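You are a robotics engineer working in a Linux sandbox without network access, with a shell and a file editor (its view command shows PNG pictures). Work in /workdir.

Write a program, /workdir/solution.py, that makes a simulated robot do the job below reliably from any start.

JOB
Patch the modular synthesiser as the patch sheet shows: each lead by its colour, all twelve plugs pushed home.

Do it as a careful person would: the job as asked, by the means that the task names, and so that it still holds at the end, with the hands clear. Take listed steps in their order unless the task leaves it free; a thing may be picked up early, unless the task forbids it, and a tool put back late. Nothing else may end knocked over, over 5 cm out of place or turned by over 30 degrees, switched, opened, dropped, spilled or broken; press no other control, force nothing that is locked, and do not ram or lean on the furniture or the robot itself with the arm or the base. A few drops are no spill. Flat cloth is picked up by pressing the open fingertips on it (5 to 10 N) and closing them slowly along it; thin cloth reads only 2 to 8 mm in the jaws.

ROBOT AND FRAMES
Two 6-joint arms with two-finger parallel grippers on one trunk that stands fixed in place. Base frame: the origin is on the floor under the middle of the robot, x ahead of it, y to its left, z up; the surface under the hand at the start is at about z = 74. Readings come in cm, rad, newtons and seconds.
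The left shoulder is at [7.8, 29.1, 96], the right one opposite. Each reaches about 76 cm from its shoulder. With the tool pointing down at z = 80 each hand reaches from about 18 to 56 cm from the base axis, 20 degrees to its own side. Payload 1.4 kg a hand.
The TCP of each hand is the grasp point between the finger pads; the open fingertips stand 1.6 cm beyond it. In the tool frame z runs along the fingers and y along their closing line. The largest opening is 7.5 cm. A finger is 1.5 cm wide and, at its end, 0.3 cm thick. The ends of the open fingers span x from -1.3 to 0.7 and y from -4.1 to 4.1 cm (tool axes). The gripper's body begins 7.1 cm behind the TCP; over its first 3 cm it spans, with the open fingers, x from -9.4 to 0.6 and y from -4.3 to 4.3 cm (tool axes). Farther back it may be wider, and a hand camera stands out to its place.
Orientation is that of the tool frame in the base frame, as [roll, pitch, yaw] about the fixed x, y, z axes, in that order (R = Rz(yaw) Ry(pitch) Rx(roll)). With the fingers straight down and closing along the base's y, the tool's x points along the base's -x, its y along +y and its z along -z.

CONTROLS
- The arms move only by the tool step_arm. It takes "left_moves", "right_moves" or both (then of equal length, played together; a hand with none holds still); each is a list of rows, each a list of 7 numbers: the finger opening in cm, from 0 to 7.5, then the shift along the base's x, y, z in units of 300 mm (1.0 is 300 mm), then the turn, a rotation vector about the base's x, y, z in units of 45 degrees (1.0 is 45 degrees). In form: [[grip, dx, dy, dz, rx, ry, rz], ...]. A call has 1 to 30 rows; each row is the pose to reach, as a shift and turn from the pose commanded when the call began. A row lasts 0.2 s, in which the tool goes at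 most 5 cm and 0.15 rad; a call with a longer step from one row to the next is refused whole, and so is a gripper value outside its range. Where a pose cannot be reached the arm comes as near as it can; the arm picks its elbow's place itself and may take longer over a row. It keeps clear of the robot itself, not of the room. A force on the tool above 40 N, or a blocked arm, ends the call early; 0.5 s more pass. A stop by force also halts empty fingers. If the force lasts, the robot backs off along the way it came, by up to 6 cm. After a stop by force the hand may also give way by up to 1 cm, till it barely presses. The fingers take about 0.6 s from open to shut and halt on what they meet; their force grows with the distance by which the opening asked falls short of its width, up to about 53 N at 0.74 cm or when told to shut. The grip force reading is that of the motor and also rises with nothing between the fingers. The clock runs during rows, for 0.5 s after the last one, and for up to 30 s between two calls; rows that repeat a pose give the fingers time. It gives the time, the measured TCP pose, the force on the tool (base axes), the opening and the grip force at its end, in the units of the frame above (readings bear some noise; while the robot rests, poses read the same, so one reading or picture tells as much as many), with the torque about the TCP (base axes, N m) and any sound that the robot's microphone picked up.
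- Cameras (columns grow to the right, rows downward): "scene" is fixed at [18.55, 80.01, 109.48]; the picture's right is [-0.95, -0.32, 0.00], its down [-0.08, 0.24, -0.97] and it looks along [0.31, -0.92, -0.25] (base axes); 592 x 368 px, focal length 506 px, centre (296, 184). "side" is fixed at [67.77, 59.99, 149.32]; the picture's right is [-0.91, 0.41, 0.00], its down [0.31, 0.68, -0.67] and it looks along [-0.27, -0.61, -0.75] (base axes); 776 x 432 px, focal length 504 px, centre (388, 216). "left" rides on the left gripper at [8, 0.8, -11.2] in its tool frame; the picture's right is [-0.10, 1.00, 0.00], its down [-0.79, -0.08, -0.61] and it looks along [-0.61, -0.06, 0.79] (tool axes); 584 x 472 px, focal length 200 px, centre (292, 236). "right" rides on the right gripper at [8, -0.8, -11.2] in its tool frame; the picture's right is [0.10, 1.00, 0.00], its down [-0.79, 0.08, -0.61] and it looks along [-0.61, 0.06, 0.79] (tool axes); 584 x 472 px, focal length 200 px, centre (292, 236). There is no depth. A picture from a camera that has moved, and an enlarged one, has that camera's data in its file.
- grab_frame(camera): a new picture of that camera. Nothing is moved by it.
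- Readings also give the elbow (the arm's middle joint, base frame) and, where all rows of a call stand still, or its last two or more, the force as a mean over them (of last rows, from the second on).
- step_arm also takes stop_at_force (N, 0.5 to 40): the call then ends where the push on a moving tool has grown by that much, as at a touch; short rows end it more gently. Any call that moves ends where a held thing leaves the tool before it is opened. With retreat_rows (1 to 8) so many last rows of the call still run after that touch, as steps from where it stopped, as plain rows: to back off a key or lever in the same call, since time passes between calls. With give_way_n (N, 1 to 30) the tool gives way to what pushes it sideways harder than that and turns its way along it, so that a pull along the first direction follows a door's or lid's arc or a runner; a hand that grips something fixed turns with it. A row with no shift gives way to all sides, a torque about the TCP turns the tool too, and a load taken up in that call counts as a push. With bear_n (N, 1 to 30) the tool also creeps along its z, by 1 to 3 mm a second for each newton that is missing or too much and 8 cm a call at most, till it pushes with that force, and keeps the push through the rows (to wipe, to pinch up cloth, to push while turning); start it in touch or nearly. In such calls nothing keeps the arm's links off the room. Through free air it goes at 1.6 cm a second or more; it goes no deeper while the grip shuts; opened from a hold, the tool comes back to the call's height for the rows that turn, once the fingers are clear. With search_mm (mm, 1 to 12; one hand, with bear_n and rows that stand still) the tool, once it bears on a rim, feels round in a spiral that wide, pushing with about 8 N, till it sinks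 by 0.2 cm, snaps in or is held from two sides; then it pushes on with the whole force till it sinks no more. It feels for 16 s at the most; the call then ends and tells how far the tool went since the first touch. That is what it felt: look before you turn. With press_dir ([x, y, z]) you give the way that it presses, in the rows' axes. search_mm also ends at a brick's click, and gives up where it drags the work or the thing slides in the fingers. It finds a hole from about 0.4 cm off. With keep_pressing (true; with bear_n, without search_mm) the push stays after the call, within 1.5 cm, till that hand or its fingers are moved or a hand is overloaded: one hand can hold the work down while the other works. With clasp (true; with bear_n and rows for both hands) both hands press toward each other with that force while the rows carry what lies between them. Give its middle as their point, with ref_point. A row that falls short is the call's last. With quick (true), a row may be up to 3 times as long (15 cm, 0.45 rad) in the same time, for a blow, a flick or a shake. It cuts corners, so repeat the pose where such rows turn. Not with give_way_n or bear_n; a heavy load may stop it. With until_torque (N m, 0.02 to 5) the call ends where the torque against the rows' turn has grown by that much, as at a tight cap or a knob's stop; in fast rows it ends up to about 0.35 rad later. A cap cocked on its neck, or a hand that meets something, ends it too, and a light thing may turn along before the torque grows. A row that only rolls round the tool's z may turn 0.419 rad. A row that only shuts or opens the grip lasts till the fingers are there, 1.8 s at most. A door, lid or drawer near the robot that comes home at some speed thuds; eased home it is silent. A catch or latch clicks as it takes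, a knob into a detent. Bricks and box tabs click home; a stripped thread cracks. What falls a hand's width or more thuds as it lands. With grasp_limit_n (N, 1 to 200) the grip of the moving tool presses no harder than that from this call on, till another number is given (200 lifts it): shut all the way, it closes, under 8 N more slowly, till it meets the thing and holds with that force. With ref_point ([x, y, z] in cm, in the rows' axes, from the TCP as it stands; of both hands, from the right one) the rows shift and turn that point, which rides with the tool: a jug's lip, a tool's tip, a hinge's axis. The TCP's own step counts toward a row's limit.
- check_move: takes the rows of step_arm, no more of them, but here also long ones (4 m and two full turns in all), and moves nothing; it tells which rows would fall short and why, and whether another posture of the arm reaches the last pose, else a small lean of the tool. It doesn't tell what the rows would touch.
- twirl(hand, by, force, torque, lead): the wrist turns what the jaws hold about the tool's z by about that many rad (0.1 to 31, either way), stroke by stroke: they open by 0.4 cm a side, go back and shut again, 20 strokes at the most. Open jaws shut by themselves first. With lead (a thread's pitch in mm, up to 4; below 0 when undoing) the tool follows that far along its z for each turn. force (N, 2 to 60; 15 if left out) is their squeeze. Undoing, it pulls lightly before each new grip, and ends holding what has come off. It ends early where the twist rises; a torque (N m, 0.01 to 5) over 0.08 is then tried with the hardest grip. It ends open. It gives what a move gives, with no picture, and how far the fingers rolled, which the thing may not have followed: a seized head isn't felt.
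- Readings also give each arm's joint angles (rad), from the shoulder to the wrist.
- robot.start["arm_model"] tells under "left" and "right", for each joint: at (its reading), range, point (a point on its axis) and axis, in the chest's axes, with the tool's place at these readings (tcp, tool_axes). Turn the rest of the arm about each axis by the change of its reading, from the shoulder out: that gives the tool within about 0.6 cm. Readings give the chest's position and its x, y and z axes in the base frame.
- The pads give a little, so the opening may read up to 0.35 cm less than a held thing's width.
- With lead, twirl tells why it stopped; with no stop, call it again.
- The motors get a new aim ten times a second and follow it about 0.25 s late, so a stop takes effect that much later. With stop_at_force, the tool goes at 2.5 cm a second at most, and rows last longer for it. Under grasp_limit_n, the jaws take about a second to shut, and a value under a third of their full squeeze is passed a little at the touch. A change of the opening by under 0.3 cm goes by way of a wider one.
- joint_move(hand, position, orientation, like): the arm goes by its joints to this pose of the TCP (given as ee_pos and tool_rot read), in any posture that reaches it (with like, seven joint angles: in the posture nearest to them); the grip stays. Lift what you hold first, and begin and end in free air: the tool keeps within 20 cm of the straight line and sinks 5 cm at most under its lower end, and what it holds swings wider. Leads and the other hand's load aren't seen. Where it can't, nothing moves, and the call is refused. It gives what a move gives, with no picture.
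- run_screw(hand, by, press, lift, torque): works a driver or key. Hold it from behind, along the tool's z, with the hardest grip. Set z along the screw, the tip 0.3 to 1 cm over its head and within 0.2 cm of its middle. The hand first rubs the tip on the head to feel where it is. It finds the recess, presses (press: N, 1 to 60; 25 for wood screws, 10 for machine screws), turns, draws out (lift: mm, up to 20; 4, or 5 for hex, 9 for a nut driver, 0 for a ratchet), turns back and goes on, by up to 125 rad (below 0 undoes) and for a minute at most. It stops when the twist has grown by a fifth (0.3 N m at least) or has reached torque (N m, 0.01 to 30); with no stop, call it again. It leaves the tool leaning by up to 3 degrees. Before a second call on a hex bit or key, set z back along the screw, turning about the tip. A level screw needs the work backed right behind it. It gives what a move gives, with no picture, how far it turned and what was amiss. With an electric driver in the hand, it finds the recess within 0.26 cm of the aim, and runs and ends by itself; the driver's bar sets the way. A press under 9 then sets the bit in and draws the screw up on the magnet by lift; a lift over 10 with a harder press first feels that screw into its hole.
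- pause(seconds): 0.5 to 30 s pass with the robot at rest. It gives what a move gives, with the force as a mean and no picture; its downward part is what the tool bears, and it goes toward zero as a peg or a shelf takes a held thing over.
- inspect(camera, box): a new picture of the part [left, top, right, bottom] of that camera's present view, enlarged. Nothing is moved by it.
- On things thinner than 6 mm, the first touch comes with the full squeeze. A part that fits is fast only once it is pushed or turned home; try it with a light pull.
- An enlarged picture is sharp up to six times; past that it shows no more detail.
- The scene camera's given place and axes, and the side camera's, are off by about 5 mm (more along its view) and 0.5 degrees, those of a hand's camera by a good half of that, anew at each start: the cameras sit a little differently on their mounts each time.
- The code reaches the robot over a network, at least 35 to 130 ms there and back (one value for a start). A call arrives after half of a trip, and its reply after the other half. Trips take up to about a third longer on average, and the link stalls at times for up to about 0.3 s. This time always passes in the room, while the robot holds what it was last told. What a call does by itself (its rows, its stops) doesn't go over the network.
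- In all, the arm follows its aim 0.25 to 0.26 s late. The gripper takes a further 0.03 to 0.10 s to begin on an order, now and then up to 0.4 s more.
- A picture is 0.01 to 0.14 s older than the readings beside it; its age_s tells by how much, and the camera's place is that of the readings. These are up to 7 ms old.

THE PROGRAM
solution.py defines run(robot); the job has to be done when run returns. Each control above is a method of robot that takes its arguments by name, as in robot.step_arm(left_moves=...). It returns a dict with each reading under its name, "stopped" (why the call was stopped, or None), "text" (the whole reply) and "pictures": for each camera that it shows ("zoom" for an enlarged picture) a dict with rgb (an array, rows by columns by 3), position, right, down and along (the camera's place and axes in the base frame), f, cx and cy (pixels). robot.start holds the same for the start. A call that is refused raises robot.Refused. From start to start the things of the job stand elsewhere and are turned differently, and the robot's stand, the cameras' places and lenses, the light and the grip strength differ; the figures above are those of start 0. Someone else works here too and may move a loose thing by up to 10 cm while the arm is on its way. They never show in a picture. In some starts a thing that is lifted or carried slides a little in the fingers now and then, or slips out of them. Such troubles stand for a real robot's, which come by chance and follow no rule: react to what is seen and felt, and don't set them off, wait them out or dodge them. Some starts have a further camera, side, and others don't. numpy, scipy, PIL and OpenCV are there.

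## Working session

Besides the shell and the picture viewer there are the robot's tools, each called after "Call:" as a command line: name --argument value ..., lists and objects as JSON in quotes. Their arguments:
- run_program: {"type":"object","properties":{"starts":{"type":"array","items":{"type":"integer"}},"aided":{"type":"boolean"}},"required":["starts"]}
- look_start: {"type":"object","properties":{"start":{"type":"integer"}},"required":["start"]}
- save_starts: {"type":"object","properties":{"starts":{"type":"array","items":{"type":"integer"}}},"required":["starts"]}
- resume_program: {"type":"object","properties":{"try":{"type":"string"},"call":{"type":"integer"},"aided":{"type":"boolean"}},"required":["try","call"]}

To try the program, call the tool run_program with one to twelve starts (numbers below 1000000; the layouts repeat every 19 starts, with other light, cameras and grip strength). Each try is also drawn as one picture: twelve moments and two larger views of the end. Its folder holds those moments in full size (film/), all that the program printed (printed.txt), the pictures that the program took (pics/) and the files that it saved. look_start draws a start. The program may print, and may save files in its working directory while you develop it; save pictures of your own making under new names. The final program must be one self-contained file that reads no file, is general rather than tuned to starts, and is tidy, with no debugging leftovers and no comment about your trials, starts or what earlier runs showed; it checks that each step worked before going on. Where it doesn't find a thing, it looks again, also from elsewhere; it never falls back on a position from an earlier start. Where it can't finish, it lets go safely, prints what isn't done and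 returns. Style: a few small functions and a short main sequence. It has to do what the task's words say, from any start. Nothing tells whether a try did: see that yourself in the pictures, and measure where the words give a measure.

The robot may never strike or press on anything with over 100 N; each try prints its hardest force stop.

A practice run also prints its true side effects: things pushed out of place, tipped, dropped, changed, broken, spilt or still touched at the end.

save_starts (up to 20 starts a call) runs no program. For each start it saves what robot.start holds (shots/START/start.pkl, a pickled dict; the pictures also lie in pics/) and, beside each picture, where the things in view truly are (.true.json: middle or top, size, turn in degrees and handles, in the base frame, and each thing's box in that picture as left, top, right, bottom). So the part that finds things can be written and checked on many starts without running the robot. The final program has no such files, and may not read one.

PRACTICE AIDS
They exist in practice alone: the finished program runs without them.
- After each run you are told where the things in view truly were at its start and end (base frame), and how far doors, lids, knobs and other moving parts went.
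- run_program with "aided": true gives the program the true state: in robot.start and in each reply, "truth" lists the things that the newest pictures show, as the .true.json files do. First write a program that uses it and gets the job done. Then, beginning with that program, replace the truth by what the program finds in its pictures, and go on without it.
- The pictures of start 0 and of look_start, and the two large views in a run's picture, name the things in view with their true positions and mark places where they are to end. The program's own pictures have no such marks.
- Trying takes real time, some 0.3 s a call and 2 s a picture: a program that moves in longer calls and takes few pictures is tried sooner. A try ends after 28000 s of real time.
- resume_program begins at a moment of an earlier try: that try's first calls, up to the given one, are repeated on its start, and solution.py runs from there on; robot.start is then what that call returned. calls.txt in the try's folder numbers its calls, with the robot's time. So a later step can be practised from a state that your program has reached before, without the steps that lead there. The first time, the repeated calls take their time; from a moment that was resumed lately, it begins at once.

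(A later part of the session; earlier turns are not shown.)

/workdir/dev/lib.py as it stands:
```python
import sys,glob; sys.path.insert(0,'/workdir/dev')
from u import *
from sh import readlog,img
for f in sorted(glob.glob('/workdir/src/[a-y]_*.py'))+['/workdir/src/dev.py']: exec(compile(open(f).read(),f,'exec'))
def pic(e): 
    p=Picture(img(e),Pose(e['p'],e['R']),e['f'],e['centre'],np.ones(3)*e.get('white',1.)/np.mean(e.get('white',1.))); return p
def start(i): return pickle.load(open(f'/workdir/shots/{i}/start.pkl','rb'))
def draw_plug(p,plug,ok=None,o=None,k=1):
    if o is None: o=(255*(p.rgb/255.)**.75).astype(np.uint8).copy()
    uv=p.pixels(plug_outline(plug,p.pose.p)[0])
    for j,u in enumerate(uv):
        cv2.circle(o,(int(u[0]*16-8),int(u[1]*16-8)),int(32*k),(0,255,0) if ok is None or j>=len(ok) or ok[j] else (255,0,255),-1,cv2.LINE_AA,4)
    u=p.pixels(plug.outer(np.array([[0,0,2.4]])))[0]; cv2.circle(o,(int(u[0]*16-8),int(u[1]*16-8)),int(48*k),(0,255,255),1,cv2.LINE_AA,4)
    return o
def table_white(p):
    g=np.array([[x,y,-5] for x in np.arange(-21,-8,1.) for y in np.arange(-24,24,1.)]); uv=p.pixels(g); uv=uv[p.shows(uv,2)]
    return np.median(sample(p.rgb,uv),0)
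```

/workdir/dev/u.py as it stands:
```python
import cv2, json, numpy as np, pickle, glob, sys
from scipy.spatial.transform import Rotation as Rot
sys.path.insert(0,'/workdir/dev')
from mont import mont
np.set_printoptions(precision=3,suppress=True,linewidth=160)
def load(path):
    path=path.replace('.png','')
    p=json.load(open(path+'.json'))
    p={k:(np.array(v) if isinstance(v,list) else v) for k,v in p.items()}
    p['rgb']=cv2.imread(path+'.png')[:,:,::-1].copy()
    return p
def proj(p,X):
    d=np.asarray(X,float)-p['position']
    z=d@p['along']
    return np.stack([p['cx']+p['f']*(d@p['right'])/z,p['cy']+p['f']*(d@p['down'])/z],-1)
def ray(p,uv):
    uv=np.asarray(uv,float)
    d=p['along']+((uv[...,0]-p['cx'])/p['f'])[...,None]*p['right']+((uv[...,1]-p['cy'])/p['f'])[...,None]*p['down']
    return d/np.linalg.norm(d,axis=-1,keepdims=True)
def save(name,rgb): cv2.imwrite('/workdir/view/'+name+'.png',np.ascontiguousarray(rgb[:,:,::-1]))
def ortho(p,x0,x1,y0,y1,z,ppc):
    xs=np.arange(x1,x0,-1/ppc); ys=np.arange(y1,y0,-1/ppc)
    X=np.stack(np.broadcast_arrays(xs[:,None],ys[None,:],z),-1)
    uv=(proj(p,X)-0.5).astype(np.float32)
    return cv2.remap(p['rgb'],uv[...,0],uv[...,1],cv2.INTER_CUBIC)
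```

```bash
cd /workdir; for s in 0 2 3 5 7 9; do echo "== $s"; grep -h -e TRIAL -e 'held' -e 'from side' -e 'in hand' runs/012_start$s/printed.txt | cut -c8-140 | sed 's/TRIAL //; s/ w 1.*//'; done; grep keys runs/012_start0/printed.txt; python3 dev/sh.py 012_start0 miss
```

```text
== 0
in hand purple [-3.18  3.24  6.2 ] [ 0.01  0.02 -1.  ] | err [ 0.06 -0.52  0.  ] tilt 1/1
from side purple [-3.52  3.46  3.3 ] [-0.04 -0.   -1.  ] | err [-0.08 -0.6  -0.  ] tilt 2/1
held [0.26 0.01 0.11] [-0.21  1.56  0.49]
v1 hover [-0.04  0.1   0.25] touch [ 0.01 -0.08 -0.14] press [-0.01 -0.07 -0.15] rub [-0.03 -0.11 -0.17] MISS
v2 hover [ 0.13 -0.18  0.17] touch [ 0.28 -0.41 -0.11] press [ 0.26 -0.34 -0.18] rub [ 0.26 -0.34 -0.17] MISS
v3 hover [-0.14 -0.18  0.21] touch [-0.15 -0.21 -0.35] press [-0.15 -0.2  -0.42] rub [-0.09 -0.09 -0.36] MISS
v0 hover [-0.06  0.21  0.31] touch [ 0.02  0.04 -0.17] press [-0.05 -0.02 -0.2 ] rub [-0.1  -0.04 -0.39] MISS
v1 hover [0.07 0.23 0.38] touch [ 0.07  0.18 -0.17] press [ 0.05  0.12 -0.18] rub [ 0.04 -0.02 -0.18] MISS
v2 hover [-0.03 -0.03  0.33] touch [-0.12 -0.21 -0.36] press [-0.12 -0.2  -0.48] rub [-0.12 -0.2  -0.48] MISS
v3 hover [ 0.29 -0.2   0.41] touch [ 0.4  -0.24 -0.1 ] press [ 0.36 -0.32 -0.17] rub [ 0.1  -0.42 -0.16] MISS
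v0 hover [ 0.1  -0.12  0.25] touch [ 0.08 -0.1  -0.19] press [ 0.02 -0.16 -0.24] rub [ 0.01 -0.19 -0.26] MISS
v1 hover [ 0.04 -0.16  0.29] touch [-0.05 -0.09 -0.38] press [-0.06 -0.04 -0.43] rub [-0.09 -0.13 -0.48] MISS
v2 hover [-0.12 -0.3   0.23] touch [ 0.02 -0.1  -0.24] press [-0.08 -0.03 -0.41] rub [-0.04 -0.   -0.41] MISS
v3 hover [-0.08 -0.24  0.25] touch [-0.07 -0.38 -0.15] press [-0.07 -0.34 -0.22] rub [-0.16 -0.12 -0.26] MISS
v0 hover [-0.11  0.31  0.11] touch [-0.06 -0.03 -0.18] press [-0.06 -0.01 -0.31] rub [-0.13 -0.17 -0.43] MISS
v1 hover [0.27 0.15 0.28] touch [ 0.42  0.03 -0.11] press [ 0.38 -0.05 -0.13] rub [ 0.43 -0.05 -0.13] MISS
v2 hover [0.07 0.36 0.19] touch [ 0.24 -0.02 -0.1 ] press [ 0.22  0.07 -0.14] rub [ 0.21  0.05 -0.15] MISS
== 2
in hand blue [-0.49  8.44  4.89] [-0.01  0.   -1.  ] | err [-0.85 -1.28 -0.01] tilt 1/2
from side blue [0.06 8.78 3.18] [-0.03 -0.   -1.  ] | err [-0.84 -1.26  0.08] tilt 1/1
held [ 0.18  0.   -0.01] [ 0.01  1.17 -0.02]
v1 hover [-0.    0.03  0.35] touch [ 0.22  0.05 -0.04] press [ 0.23  0.11 -0.05] rub [ 0.28 -0.04 -0.02] MISS
v2 hover [-0.26  0.31  0.23] touch [-0.03  0.21 -0.07] press [-0.05  0.22 -0.08] rub [-0.05  0.22 -0.08] MISS
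v3 hover [0.05 0.32 0.26] touch [ 0.26  0.27 -0.07] press [ 0.24  0.18 -0.08] rub [-0.01  0.06 -0.27] MISS
v0 hover [-0.24 -0.28  0.15] touch [ 0.04 -0.16 -0.14] press [-0.02 -0.16 -0.19] rub [-0.09 -0.08 -0.33] MISS
v1 hover [-0.02 -0.31  0.37] touch [ 0.23 -0.27 -0.09] press [ 0.22 -0.32 -0.08] rub [ 0.25 -0.43 -0.07] MISS
v2 hover [ 0.02 -0.44  0.42] touch [ 0.22 -0.31 -0.04] press [ 0.22 -0.32 -0.07] rub [ 0.22 -0.32 -0.07] MISS
v3 hover [-0.19  0.28  0.29] touch [-0.03  0.18 -0.18] press [-0.11  0.13 -0.23] rub [-0.1   0.06 -0.22] MISS
v0 hover [0.03 0.18 0.14] touch [ 0.1  -0.08 -0.18] press [ 0.05 -0.02 -0.19] rub [ 0.05 -0.05 -0.2 ] MISS
v1 hover [-0.18  0.02  0.32] touch [-0.15 -0.1  -0.16] press [-0.14 -0.09 -0.17] rub [-0.15 -0.1  -0.17] MISS
v2 hover [-0.19 -0.17  0.36] touch [-0.13 -0.1  -0.19] press [-0.1  -0.07 -0.25] rub [-0.1  -0.07 -0.25] MISS
v3 hover [-0.16 -0.19  0.45] touch [-0.09 -0.14 -0.18] press [-0.12 -0.05 -0.23] rub [-0.15 -0.   -0.19] MISS
v0 hover [-0.16 -0.04  0.32] touch [-0.1  -0.07 -0.17] press [-0.16 -0.12 -0.21] rub [-0.14 -0.08 -0.22] MISS
v1 hover [0.17 0.21 0.41] touch [ 0.1   0.16 -0.13] press [ 0.08  0.08 -0.13] rub [ 0.07  0.05 -0.13] MISS
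v2 hover [-0.34  0.29  0.01] touch [ 0.09  0.16 -0.11] press [ 0.07  0.15 -0.13] rub [ 0.05  0.13 -0.14] MISS
== 3
in hand blue [-0.53 -8.7   4.67] [-0.01 -0.02 -1.  ] | err [-0.25  0.74 -0.03] tilt 2/1
from side blue [-0.13 -8.67  3.02] [-0.03 -0.01 -1.  ] | err [-0.25  0.77  0.02] tilt 2/1
held [-0.05  0.08  0.17] [ 0.28  1.25 -0.44]
v1 hover [-0.03 -0.02  0.25] touch [-0.05 -0.   -0.25] press [-0.07  0.05 -0.25] rub [-0.08  0.12 -0.25] MISS
v2 hover [-0.24  0.01  0.11] touch [-0.11  0.15 -0.21] press [-0.15  0.21 -0.27] rub [-0.14  0.21 -0.27] MISS
v3 hover [-0.26 -0.01  0.29] touch [-0.03  0.01 -0.22] press [-0.11  0.11 -0.26] rub [-0.13  0.17 -0.28] MISS
v0 hover [ 0.28 -0.05  0.24] touch [ 0.5  -0.01  0.04] press [0.46 0.06 0.02] rub [0.55 0.07 0.07] MISS
v1 hover [-0.35 -0.16  0.44] touch [-0.16 -0.01  0.02] press [-0.16  0.    0.04] rub [-0.13  0.08 -0.04] MISS
v2 hover [-0.08  0.39  0.46] touch [-0.03  0.45  0.02] press [-0.02  0.47  0.03] rub [-0.02  0.47  0.02] MISS
v3 hover [0.14 0.05 0.26] touch [0.3  0.16 0.05] press [0.29 0.15 0.02] rub [-0.11  0.14 -0.25] MISS
v0 hover [0.12 0.37 0.4 ] touch [0.32 0.34 0.01] press [0.31 0.42 0.01] rub [ 0.35  0.31 -0.01] MISS
v1 hover [ 0.21 -0.22  0.24] touch [ 0.4  -0.04  0.05] press [ 0.42 -0.08  0.06] rub [0.57 0.   0.08] MISS
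v2 hover [-0.08 -0.05  0.17] touch [ 0.11 -0.19 -0.05] press [ 0.09 -0.06 -0.07] rub [ 0.09 -0.03 -0.08] MISS
v3 hover [ 0.01 -0.14  0.23] touch [ 0.29 -0.2   0.01] press [ 0.23 -0.05 -0.  ] rub [-0.07  0.03 -0.26] MISS
v0 hover [-0.39  0.1   0.25] touch [-0.22  0.19 -0.01] press [-0.15  0.09 -0.06] rub [-0.11  0.06 -0.07] MISS
v1 hover [-0.19 -0.34  0.2 ] touch [-0.    0.04 -0.05] press [ 0.03  0.   -0.04] rub [ 0.06  0.01 -0.12] MISS
v2 hover [ 0.14 -0.26  0.26] touch [ 0.35 -0.2   0.04] press [ 0.33 -0.22  0.03] rub [ 0.32 -0.21  0.02] MISS
== 5
in hand yellow [-0.2   5.07  4.59] [-0.03 -0.03 -1.  ] | err [-0.19  0.12 -0.01] tilt 2/1
from side yellow [-0.2   5.08  3.12] [-0.01 -0.01 -1.  ] | err [-0.3   0.14 -0.08] tilt 1/1
held [0.04 0.09 0.23] [ 0.16  1.   -0.26]
v0 hover [-0.2  -0.1   0.04] touch [-0.06 -0.04 -0.2 ] press [-0.06 -0.05 -0.19] rub [-0.    0.02 -0.37] MISS
v1 hover [-0.14 -0.36  0.1 ] touch [-0.11 -0.14 -0.13] press [-0.1  -0.14 -0.09] rub [ 0.05 -0.04 -0.16] MISS
v2 hover [ 0.17 -0.17  0.39] touch [ 0.3  -0.04 -0.1 ] press [ 0.16  0.   -0.15] rub [ 0.15  0.   -0.16] MISS
v3 hover [-0.09 -0.01  0.11] touch [-0.03  0.16 -0.19] press [-0.12  0.19 -0.24] rub [-0.09  0.14 -0.39] MISS
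v0 hover [ 0.13 -0.24  0.2 ] touch [ 0.2  -0.18 -0.14] press [ 0.07 -0.06 -0.3 ] rub [ 0.06  0.02 -0.43] MISS
v1 hover [0.1  0.2  0.37] touch [ 0.21  0.31 -0.05] press [ 0.22  0.3  -0.06] rub [ 0.38  0.39 -0.03] MISS
v2 hover [ 0.08 -0.11  0.15] touch [ 0.3  -0.2  -0.12] press [ 0.24 -0.15 -0.12] rub [ 0.24 -0.15 -0.12] MISS
v3 hover [ 0.42 -0.05  0.4 ] touch [ 0.49 -0.02 -0.07] press [ 0.45  0.01 -0.1 ] rub [ 0.06 -0.11 -0.23] MISS
v0 hover [ 0.14 -0.33  0.13] touch [ 0.27 -0.28 -0.09] press [ 0.2  -0.21 -0.14] rub [ 0.27 -0.23 -0.09] MISS
v1 hover [0.09 0.43 0.54] touch [ 0.08  0.01 -0.19] press [ 0.06  0.04 -0.16] rub [ 0.09 -0.02 -0.28] MISS
v2 hover [0.04 0.19 0.35] touch [ 0.03  0.02 -0.25] press [-0.01  0.08 -0.29] rub [-0.01  0.09 -0.29] MISS
v3 hover [-0.2  -0.02  0.51] touch [-0.21  0.1  -0.1 ] press [-0.21  0.05 -0.12] rub [-0.25  0.   -0.09] MISS
v0 hover [-0.42 -0.23  0.11] touch [-0.17 -0.18 -0.08] press [-0.26 -0.09 -0.07] rub [-0.25 -0.08 -0.05] MISS
v1 hover [ 0.11 -0.13  0.1 ] touch [ 0.18 -0.08 -0.2 ] press [ 0.07 -0.   -0.23] rub [ 0.11 -0.01 -0.32] MISS
== 7
in hand purple [-3.11  3.51  5.32] [-0.    0.05 -1.  ] | err [ 0.56 -0.48  0.02] tilt 3/1
from side purple [-3.79  3.4   3.2 ] [-0.  0. -1.] | err [ 0.23 -0.35  0.  ] tilt 0/2
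held [ 0.44  0.02 -0.11] [-0.48 -1.26  1.28]
v1 hover [-0.04 -0.06  0.36] touch [ 0.04  0.12 -0.27] press [ 0.01  0.07 -0.32] rub [ 0.    0.02 -0.35] MISS
v2 hover [ 0.33 -0.25  0.59] touch [ 0.43 -0.09 -0.07] press [ 0.4  -0.11 -0.06] rub [ 0.4  -0.11 -0.06] MISS
v3 hover [-0.04 -0.44  0.46] touch [ 0.23 -0.33 -0.03] press [ 0.23 -0.41 -0.04] rub [ 0.09 -0.53 -0.05] MISS
v0 hover [-0.38 -0.12  0.28] touch [-0.11 -0.11 -0.03] press [-0.11 -0.14 -0.05] rub [-0.12 -0.07 -0.16] MISS
v1 hover [-0.16 -0.03  0.39] touch [-0.05 -0.   -0.19] press [-0.01  0.03 -0.22] rub [-0.05 -0.   -0.32] MISS
v2 hover [-0.21 -0.02  0.4 ] touch [-0.06 -0.01 -0.2 ] press [-0.03  0.06 -0.28] rub [-0.03  0.06 -0.28] MISS
v3 hover [-0.05  0.15  0.36] touch [ 0.07  0.08 -0.23] press [ 0.    0.07 -0.41] rub [ 0.04  0.11 -0.34] MISS
v0 hover [ 0.23 -0.12  0.34] touch [ 0.29 -0.01 -0.03] press [ 0.27  0.02 -0.06] rub [ 0.31 -0.04 -0.03] MISS
v1 hover [ 0.18 -0.17  0.41] touch [ 0.32 -0.2  -0.05] press [ 0.36 -0.18 -0.02] rub [ 0.53 -0.22  0.02] MISS
v2 hover [0.08 0.21 0.39] touch [ 0.03  0.15 -0.27] press [ 0.05  0.15 -0.35] rub [ 0.04  0.13 -0.35] MISS
v3 hover [ 0.42 -0.12  0.44] touch [ 0.49 -0.17 -0.03] press [ 0.51 -0.14 -0.03] rub [ 0.4  -0.34 -0.03] MISS
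v0 hover [-0.05  0.07  0.46] touch [ 0.08  0.24 -0.12] press [ 0.08  0.13 -0.16] rub [-0.02  0.01 -0.34] MISS
v1 hover [0.23 0.04 0.4 ] touch [ 0.23  0.25 -0.07] press [ 0.22  0.21 -0.04] rub [ 0.23  0.18 -0.03] MISS
v2 hover [0.22 0.07 0.44] touch [ 0.1   0.12 -0.12] press [ 0.09  0.16 -0.12] rub [ 0.09  0.16 -0.12] MISS
== 9
in hand yellow [-0.19  5.04  4.98] [-0.01 -0.01 -1.  ] | err [ 1.06  0.1  -0.02] tilt 1/1
from side yellow [0.04 5.28 3.33] [-0.03 -0.   -1.  ] | err [1.08 0.14 0.03] tilt 2/0
held [-0.11  0.07  0.15] [-0.04  2.32  0.11]
v0 hover [ 0.   -0.05  0.27] touch [ 0.16  0.08 -0.  ] press [ 0.18 -0.01 -0.09] rub [ 0.17  0.02 -0.06] MISS
v1 hover [-0.38  0.19  0.36] touch [-0.15  0.01 -0.09] press [-0.15  0.02 -0.08] rub [-0.02  0.13 -0.12] MISS
v2 hover [0.19 0.1  0.4 ] touch [ 0.13  0.28 -0.09] press [ 0.15  0.25 -0.1 ] rub [ 0.15  0.23 -0.14] MISS
v3 hover [0.   0.17 0.22] touch [ 0.39  0.02 -0.06] press [ 0.34  0.06 -0.09] rub [ 0.05 -0.03 -0.42] MISS
v0 hover [-0.29 -0.2   0.08] touch [-0.13  0.02 -0.1 ] press [-0.09 -0.06 -0.07] rub [-0.06  0.07 -0.21] MISS
v1 hover [0.02 0.24 0.4 ] touch [-0.02  0.26 -0.22] press [ 0.09  0.11 -0.21] rub [ 0.16  0.06 -0.2 ] MISS
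v2 hover [-0.39  0.24  0.17] touch [ 0.04  0.15 -0.05] press [-0.02  0.19 -0.11] rub [-0.02  0.19 -0.11] MISS
v3 hover [-0.3   0.31  0.24] touch [-0.19  0.39 -0.08] press [-0.16  0.34 -0.12] rub [-0.35  0.12 -0.13] MISS
v0 hover [-0.4  -0.15  0.03] touch [-0.08 -0.29 -0.1 ] press [-0.12 -0.26 -0.11] rub [-0.04 -0.14 -0.13] MISS
v1 hover [ 0.19 -0.05  0.28] touch [ 0.39 -0.06 -0.11] press [ 0.41 -0.05 -0.08] rub [ 0.51  0.06 -0.06] MISS
v2 hover [0.44 0.15 0.39] touch [ 0.47  0.26 -0.08] press [ 0.52  0.17 -0.11] rub [ 0.49  0.21 -0.12] MISS
v3 hover [-0.05  0.21  0.09] touch [ 0.3   0.15 -0.1 ] press [ 0.26  0.19 -0.1 ] rub [ 0.02  0.03 -0.36] MISS
v0 hover [0.23 0.34 0.39] touch [ 0.17  0.27 -0.1 ] press [ 0.22  0.22 -0.1 ] rub [ 0.26  0.17 -0.08] MISS
v1 hover [-0.06 -0.08  0.15] touch [ 0.08  0.01 -0.06] press [ 0.11 -0.05 -0.07] rub [ 0.23 -0.08 -0.04] MISS
   4.6 keys ['stopped', 'text', '2.01 times; it has an f, cx and cy of its own', 'truth', 'pictures']
  10.3 keys ['stopped', 'text', 'taken', 'truth', 'pictures']
```

View /workdir/view/a.png

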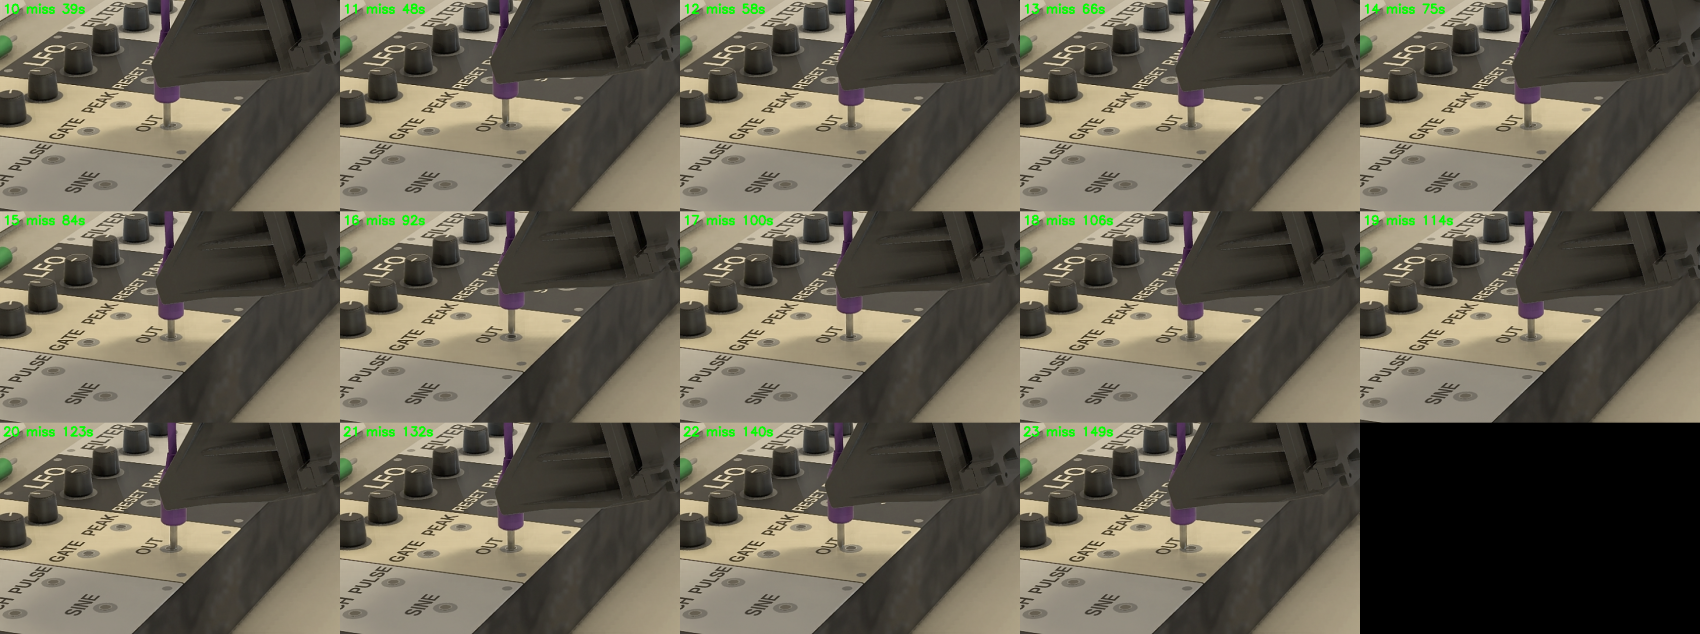

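```bash
cd /workdir && ls src dev && cat src/a_geom.py src/b_pic.py
```

```text
dev:
b.sh
base0.py
cal.pkl
e1.py
e2.py
e3.py
e4.py
e5.py
e6.py
e7.py
e8.py
ed.py
gv.py
kin.py
kin0.py
lib.py
looks.pkl
meas.py
mock.py
mont.py
p.sh
plot.py
reach.py
reg.py
sh.py
synths.pkl
t1.py
t10.py
t11.py
t12.py
t13.py
t2.py
t20.py
t21.py
t22.py
t23.py
t24.py
t3.py
t30.py
t31.py
t32.py
t33.py
t34.py
t4.py
t5.py
t6.py
t7.py
t8.py
t9.py
u.py
x.py

src:
a_geom.py
b_pic.py
b_plug.py
c_arm.py
d_plan.py
dev.py
e_find.py
f_work.py
"""Patch the modular synthesiser as its patch sheet shows.

Lengths are in cm. Work is planned in the synth frame: the origin lies on the panel in the middle of the rear row
of jacks, x points to the rear, y to the left and z up.
"""
from contextlib import suppress
from dataclasses import dataclass, replace

import cv2
import numpy as np
from scipy.spatial.transform import Rotation

X, Y, Z = np.eye(3)
HANDS = ("left", "right")

# The patch: each lead's hue (degrees), length, and two jacks.
LEADS = {"orange": (24, 22, "FILTER OUT", "AMP IN"), "green": (136, 24, "LFO SINE", "FILTER CUTOFF"),
         "blue": (223.5, 32, "OSC PULSE", "FILTER IN"), "red": (1.5, 22, "SEQ PITCH", "OSC PITCH"),
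         "yellow": (49, 28, "ENV GATE", "SEQ GATE"), "purple": (264, 34, "ENV OUT", "AMP LEVEL")}

# The synthesiser.
MODULES = {"SEQ": ("CLOCK", "PITCH", "GATE"), "OSC": ("PITCH", "PULSE", "SINE"), "ENV": ("GATE", "PEAK", "OUT"),
           "LFO": ("RESET", "RAMP", "SINE"), "FILTER": ("IN", "OUT", "CUTOFF"), "AMP": ("IN", "OUT", "LEVEL")}
JACKS = {f"{module} {name}": np.array([x, 17.5 - 7 * m + y, 0.0])
         for m, (module, names) in enumerate(MODULES.items())
         for name, (x, y) in zip(names, ((0, 1.75), (0, -1.75), (-3.4, 0)))}
DARK_MODULES = (0, 3)
PANEL_FRONT, PANEL_REAR = -5.52, 7.93
CASE = (-5.8, -22.3, -9), (8.1, 22.3, 0)
TABLE = -5.0
TABLE_HEIGHT = 74.0

# A plug's pose has z along the pin and its origin FACE behind the front face. The profile is the radius by z.
FACE, PIN_LENGTH, PLUG_RADIUS = 1.0, 1.4, 0.6
PLUG_PROFILE = ((-2.45, -2.4, -1.62, -1.6, -1.2, FACE), (0.2, 0.265, 0.38, 0.45, 0.6, 0.6))
LOOSE = 0.25  # a plug that stands higher than this above the panel is not home
ROUNDS = 1

# The arms.
SHOULDERS = {"left": np.array([6.0, 30.0, 96.0]), "right": np.array([6.0, -30.0, 96.0])}
SHOULDER_OFFSET, UPPER_ARM, FOREARM, FOREARM_BEND, WRIST_LINK = 2.0, 26.4, 25.225, 0.2402, 7.4
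WRIST_TO_TCP = np.array([4.4, 0.0, 16.63])
FINGERTIP = np.array([0.125, 0.0, 1.6])
JOINT_LOW = np.array([-2.5, -1.5, 0.4, -1.51, -1.35, -2.03])
JOINT_HIGH = np.array([2.5, 2.0, 3.02, 1.51, 1.35, 2.03])
SLACK = np.array([0.005, 0.0135, 0.009, 0.006, 0.008, 0.0065])  # rad by which friction keeps each joint behind its aim
STIFFNESS = np.array([8000, 8000, 8000, 1000, 1000, 1000])  # N cm / rad


# ---------------------------------------------------------------- geometry

def norm(v):
    return np.linalg.norm(v, axis=-1)


def unit(v):
    return v / (norm(v)[..., None] + 1e-12)


def dot(a, b):
    return (a * b).sum(-1)


def heading(angle):
    return np.stack([np.cos(angle), np.sin(angle), 0 * angle], -1)


def turn(rotvec):
    return Rotation.from_rotvec(rotvec).as_matrix()


def rotvec(R):
    return Rotation.from_matrix(R).as_rotvec()


@dataclass
class Pose:
    """A position and three axes (the columns of R), or a stack of such."""
    p: np.ndarray
    R: np.ndarray

    def __matmul__(self, other):
        return Pose(self.p + (self.R @ other.p[..., None])[..., 0], self.R @ other.R)

    def __getitem__(self, index):
        return Pose(self.p[index], self.R[index])

    def inverse(self):
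        back = np.swapaxes(self.R, -1, -2)
        return Pose(-(back @ self.p[..., None])[..., 0], back)

    def outer(self, points):
        return points @ np.swapaxes(self.R, -1, -2) + self.p[..., None, :]

    def inner(self, points):
        return (points - self.p[..., None, :]) @ self.R

    def shifted(self, by):
        p = self.p + by
        return Pose(p, np.broadcast_to(self.R, p.shape + (3,)))

    def twisted(self, twist):
        """Turned about its own position by twist[:3], then shifted by twist[3:]."""
        return Pose(self.p + twist[..., 3:], turn(twist[..., :3]) @ self.R)

    def twist_to(self, other):
        return np.concatenate([rotvec(other.R @ np.swapaxes(self.R, -1, -2)), other.p - self.p], -1)


def pointing(p, z):
    """Poses at p with their z along the given directions."""
    p, z = np.broadcast_arrays(p, unit(z))
    x = unit(np.cross(np.where(abs(z[..., 2:]) < 0.95, Z, X), z))
    return Pose(p, np.stack([x, np.cross(z, x), z], -1))


def aligned(plug, other):
    """The pose `other`, spun about its z to be as like `plug` as can be."""
    a, b = plug.R[:, 2], other.R[:, 2]
    return Pose(other.p, turn(unit(np.cross(a, b)) * np.arctan2(norm(np.cross(a, b)), a @ b)) @ plug.R)


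def home_pose(jack):
    return pointing(JACKS[jack] + FACE * Z, -Z)


def joint_angles(hand, tool):
    """The joint angles for tool poses in the base frame. Where one is out of reach, the arm comes out straight."""
    x, y, z = np.moveaxis(tool.R, -1, 0)
    wrist = tool.p - tool.R @ WRIST_TO_TCP - SHOULDERS[hand]
    swing = np.arctan2(wrist[..., 1], wrist[..., 0])
    out, side = heading(swing), heading(swing + np.pi / 2)
    pitch = np.arctan2(dot(z, out), z[..., 2]) % (2 * np.pi)
    hinge = np.sin(pitch)[..., None] * Z - np.cos(pitch)[..., None] * out
    r = norm(wrist[..., :2]) - SHOULDER_OFFSET - WRIST_LINK * np.sin(pitch)
    h = wrist[..., 2] - WRIST_LINK * np.cos(pitch)
    bend = np.arccos(np.clip((r * r + h * h - UPPER_ARM ** 2 - FOREARM ** 2) / (2 * UPPER_ARM * FOREARM), -1, 1))
    lift = np.arctan2(r, h) - np.arctan2(FOREARM * np.sin(bend), UPPER_ARM + FOREARM * np.cos(bend))
    return np.stack([swing, lift, bend + FOREARM_BEND, pitch - lift - bend - FOREARM_BEND,
                     np.arcsin(np.clip(dot(z, side), -1, 1)), np.arctan2(dot(y, hinge), -dot(x, hinge))], -1)


def joint_margin(q):
    return np.minimum(q - JOINT_LOW, JOINT_HIGH - q).min(-1)


def arm_chain(hand, q):
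    """For joint angles: a point on each joint's axis, each axis, and the tool's pose, in the base frame."""
    swing, lift, elbow, nod, yaw, roll = np.moveaxis(q[..., None], -2, 0)
    out, side = heading(swing[..., 0]), heading(swing[..., 0] + np.pi / 2)

    def link(pitch):
        return np.sin(pitch) * out + np.cos(pitch) * Z

    pitch = lift + elbow + nod
    steps = [SHOULDERS[hand] + 0 * out, SHOULDER_OFFSET * out, UPPER_ARM * link(lift),
             FOREARM * link(lift + elbow - FOREARM_BEND), WRIST_LINK * link(pitch), 0 * out]
    points = np.cumsum(np.stack(steps, -2), -2)
    hinge = link(pitch - np.pi / 2)
    z = np.cos(yaw) * link(pitch) + np.sin(yaw) * side
    x = np.sin(roll) * np.cross(hinge, z) - np.cos(roll) * hinge
    R = np.stack([x, np.cross(z, x), z], -1)
    axes = np.stack([Z + 0 * out, side, side, side, hinge, z], -2)
    return points, axes, Pose(points[..., -1, :] + R @ WRIST_TO_TCP, R)


def box_distance(points, low, high):
    beyond = np.maximum(np.float32(low) - points, points - np.float32(high))
    return norm(np.maximum(beyond, 0)) + np.minimum(beyond.max(-1), 0)


def grid(*axes):
    """Every combination of the values, one a row."""
    return np.stack(np.meshgrid(*axes, indexing="ij"), -1).reshape(-1, len(axes)).astype(float)

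# ---------------------------------------------------------------- pictures

@dataclass
class Picture:
    rgb: np.ndarray
    pose: Pose
    f: float
    centre: np.ndarray
    white: np.ndarray = 1.0

    @staticmethod
    def of(data):
        axes = Rotation.from_matrix(np.stack([data["right"], data["down"], data["along"]], 1)).as_matrix()
        return Picture(np.asarray(data["rgb"]), Pose(np.array(data["position"], float), axes), data["f"],
                       np.array([data["cx"], data["cy"]]))

    @property
    def size(self):
        return np.array(self.rgb.shape[1::-1])

    def pixels(self, points, pose=None):
        seen = (pose or self.pose).inner(points)
        return np.where(seen[..., 2:] > 1, self.centre + self.f * seen[..., :2] / np.maximum(seen[..., 2:], 1), -1e4)

    def rays(self, pixels):
        """The ways from the camera through pixels, each 1 cm deep."""
        return np.concatenate([(pixels - self.centre) / self.f, 1 + 0 * pixels[..., :1]], -1) @ self.pose.R.T

    def scale(self, point):
        """Pixels per cm at a point."""
        return self.f / dot(point - self.pose.p, self.pose.R[:, 2])

    def shows(self, pixels, border=0):
        return ((pixels > border) & (pixels < self.size - border)).all(-1)

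    def normals(self, points, tangents, outward):
        """The picture's unit normals to edges that run along `tangents`, on the side of `outward`."""
        here = self.pixels(points)
        normal = unit((self.pixels(points + 0.01 * tangents) - here)[:, ::-1] * [1, -1])
        return normal * np.sign(dot(self.pixels(points + 0.01 * outward) - here, normal))[:, None]


def sample(image, pixels):
    grid = (pixels.reshape(-1, pixels.shape[-2], 2) - 0.5).astype(np.float32)
    return cv2.remap(image, grid, None, cv2.INTER_LINEAR).reshape(pixels.shape[:-1] + image.shape[2:])


def blur(image, sigma):
    return cv2.GaussianBlur(image, (0, 0), sigma)


def nearest_edge(image, pixels, normals, reach, mask=None):
    """Along each normal, the place of the nearest strong rise of a grey image, and the rise there.

    With a mask, the image is in colour, and any change of it counts where the mask rises.
    """
    steps = np.arange(-reach - 1, reach + 1.1, 0.5)
    places = pixels[:, None] + steps[:, None] * normals[:, None]
    profile = sample(image, places)
    rise, steps, places = profile[:, 2:] - profile[:, :-2], steps[1:-1], places[:, 1:-1]
    if mask is not None:
        inside, outside = (sample(mask, places + gap * normals[:, None]) for gap in (3, -3))
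        rise = norm(rise) * np.clip(3 * (inside - outside), 0, 1)
    best = np.clip(np.argmax(rise * np.exp(-0.22 * (steps / reach) ** 2), 1), 1, len(steps) - 2)
    before, peak, after = (rise[np.arange(len(best)), best + k] for k in (-1, 0, 1))
    is_peak = (peak >= before) & (peak >= after)
    offset = steps[best] + is_peak * 0.25 * (before - after) / np.minimum(before - 2 * peak + after, -1e-6)
    return pixels + offset[:, None] * normals, np.maximum(peak, 0) * is_peak


def robust_fit(errors, x, prior, weights, tolerance):
    """Minimise errors(x), in pixels, with a Gaussian prior about 0; gives x, its covariance and the errors."""
    for _ in range(4):
        e = errors(x + np.vstack([0 * x, 1e-4 * np.eye(len(x))]))
        slope, e = (e[1:] - e[0]).T / 1e-4, e[0]
        w = 4 * weights / (1 + (e / tolerance) ** 2)
        covariance = np.linalg.inv(slope.T @ (slope * w[:, None]) + np.linalg.inv(prior))
        x = x - covariance @ (slope.T @ (w * e) + np.linalg.solve(prior, x))
    return x, covariance, e


def random_search(score, prior, blurs):
    """The offset with the best score(offsets, blur), sought among ever closer samples of a Gaussian prior."""
    rng, x, spread = np.random.default_rng(0), np.zeros(len(prior)), prior
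    for k, sigma in enumerate(blurs):
        samples = rng.multivariate_normal(x, spread, 500 if k else 2000)
        best = samples[np.argsort(-score(samples, sigma))[:25]]
        x = best[:8 if k else 1].mean(0)
        spread = 0.7 * (best - x).T @ (best - x) / len(best) + 0.2 * spread
    return x


# ---------------------------------------------------------------- seeing the panel

def panel_edges():
    """Points on the panel's edges, the direction to the brighter side of each, and its weight (1 for printed circles)."""
    edges = []

    def circle(x, y, radius, sign, count):
        edges.extend([*(np.array([x, y, 0]) + radius * e), *(sign * e), 1.0]
                     for e in heading(np.arange(count) * 2 * np.pi / count))

    for m in range(len(MODULES)):
        y, sign = 17.5 - 7 * m, -1 if m in DARK_MODULES else 1
        for x, dy in ((0, 1.75), (0, -1.75), (-3.4, 0)):
            circle(x, y + dy, 0.22, 1, 8)
            circle(x, y + dy, 0.53, sign, 12)
        for x, dy in ((7.5, 2.71), (7.5, -2.71), (-5.085, 2.71), (-5.085, -2.71)):
            circle(x, y + dy, 0.225, sign, 6)
        if sign > 0:
            edges.extend([PANEL_FRONT, y + dy, 0, *X, 0.7] for dy in np.arange(-3, 3.1, 0.5))
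            edges.extend([PANEL_REAR, y + dy, 0, *-X, 0.2] for dy in np.arange(-3, 3.1, 0.5))
    for y, sign in ((14, -1), (0, 1), (-7, -1), (-21, 1)):
        edges.extend([x, y, 0, *(sign * Y), 0.7] for x in np.arange(-5.2, 7.8, 0.4))
    edges = np.array(edges)
    return edges[:, :3], edges[:, 3:6], edges[:, 6]


def locate_camera(picture, prior):
    """The twist that corrects the picture's pose so that the panel's edges fit, with its covariance; or None."""
    points, brighter, weights = panel_edges()
    keep = picture.shows(picture.pixels(points), 4)
    if keep.sum() < 60:
        return None
    points, brighter, weights = points[keep], brighter[keep], weights[keep]
    normals = picture.normals(points, np.cross(brighter, Z), brighter)
    grey = np.log(picture.rgb.astype(np.float32).mean(2) + 25)

    def pixels(twists):
        return picture.pixels(points, picture.pose.twisted(twists))

    def score(twists, sigma):
        slope = np.dstack(np.gradient(blur(grey, sigma))[::-1]) * np.float32(2.5 * sigma)
        return dot(sample(slope / (norm(slope)[..., None] + 0.25), pixels(twists)), normals) @ weights

    doubt = np.median(pixels(np.random.default_rng(0).multivariate_normal(np.zeros(6), prior, 30)).std(0))
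    twist = random_search(score, prior, np.geomspace(max(1.5, doubt / 5), 1.2, 9 if doubt > 6 else 4))
    smooth = blur(grey, 0.8)
    for reach in (5, 3, 2, 2):
        found, rise = nearest_edge(smooth, pixels(twist), normals, reach)
        usable = (rise > 0.03) & picture.shows(found, 4)
        twist, covariance, errors = robust_fit(lambda t: dot(pixels(t) - found, normals), twist, 4 * prior,
                                               usable * weights * np.minimum(rise / 0.1, 1), reach / 4)
    fitting = usable & (abs(errors) < 0.8)
    circles = weights == 1
    note('panel', int(fitting[circles].sum()), int(circles.sum()), int(fitting[~circles].sum()), int((~circles).sum()), 'doubt %.1f' % doubt, np.degrees(twist[:3]), twist[3:])  # DEV
    if fitting[circles].sum() < max(30, 0.25 * circles.sum()):
        return None
    return twist, covariance



def flat_pose(x, y, yaw):
    return Pose(np.stack([x, y, 0 * x + TABLE_HEIGHT - TABLE], -1), turn(np.multiply.outer(yaw, Z)))


def likely_synth_poses(picture):
    """The poses in the base frame at which the picture best matches the modules' pattern of dark and light."""
    points = grid([-5, -2, 1.5, 7.3], np.arange(-20.1, 21, 1.75), [0])
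    pattern = np.where(np.isin((21 - points[:, 1]) // 7, DARK_MODULES), -1.0, 1.0)
    pattern = unit(pattern - pattern.mean())
    grey = blur(np.log(picture.rgb.astype(np.float32).mean(2) + 25), 1.0)

    def match(places):
        seen = sample(grey, picture.pixels(flat_pose(*places.T).outer(points)))
        seen -= seen.mean(1, keepdims=True)
        return seen @ pattern / (norm(seen) + 1)

    places = grid(np.arange(25, 80, 2), np.arange(-60, 60, 2), np.arange(-1.6, 1.6, 0.08))
    scores = np.concatenate([match(part) for part in np.array_split(places, 20)])
    for _ in range(3):
        rough = places[np.argmax(scores)]
        scores[norm((places - rough) / [6, 6, 0.3]) < 1] = -1
        yield flat_pose(*rough + random_search(lambda by, _: match(rough + by), np.diag([1, 1, 0.04]) ** 2, range(4)))


def placement_doubt(picture):
    """The covariance of a picture's twist while the synth's pose is known only roughly."""
    lever = np.eye(6)
    lever[3:, :3] = np.cross(np.eye(3), picture.pose.p).T
    return lever @ np.diag([0.008, 0.008, 0.02, 0.6, 0.8, 0.6]) ** 2 @ lever.T


def grey_tint(picture):
    """The tint with which the picture shows the grey table and the panel."""
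    points = grid(np.arange(-21, 8), np.arange(-21, 22), [0])
    points[points[:, 0] < -6, 2] = TABLE
    pixels = picture.pixels(points)
    colours = sample(picture.rgb, pixels[picture.shows(pixels)]) + 1.0
    colours = colours[colours.min(1) >= np.median(colours.min(1))]
    return np.median(colours / colours.mean(1, keepdims=True), 0)
```

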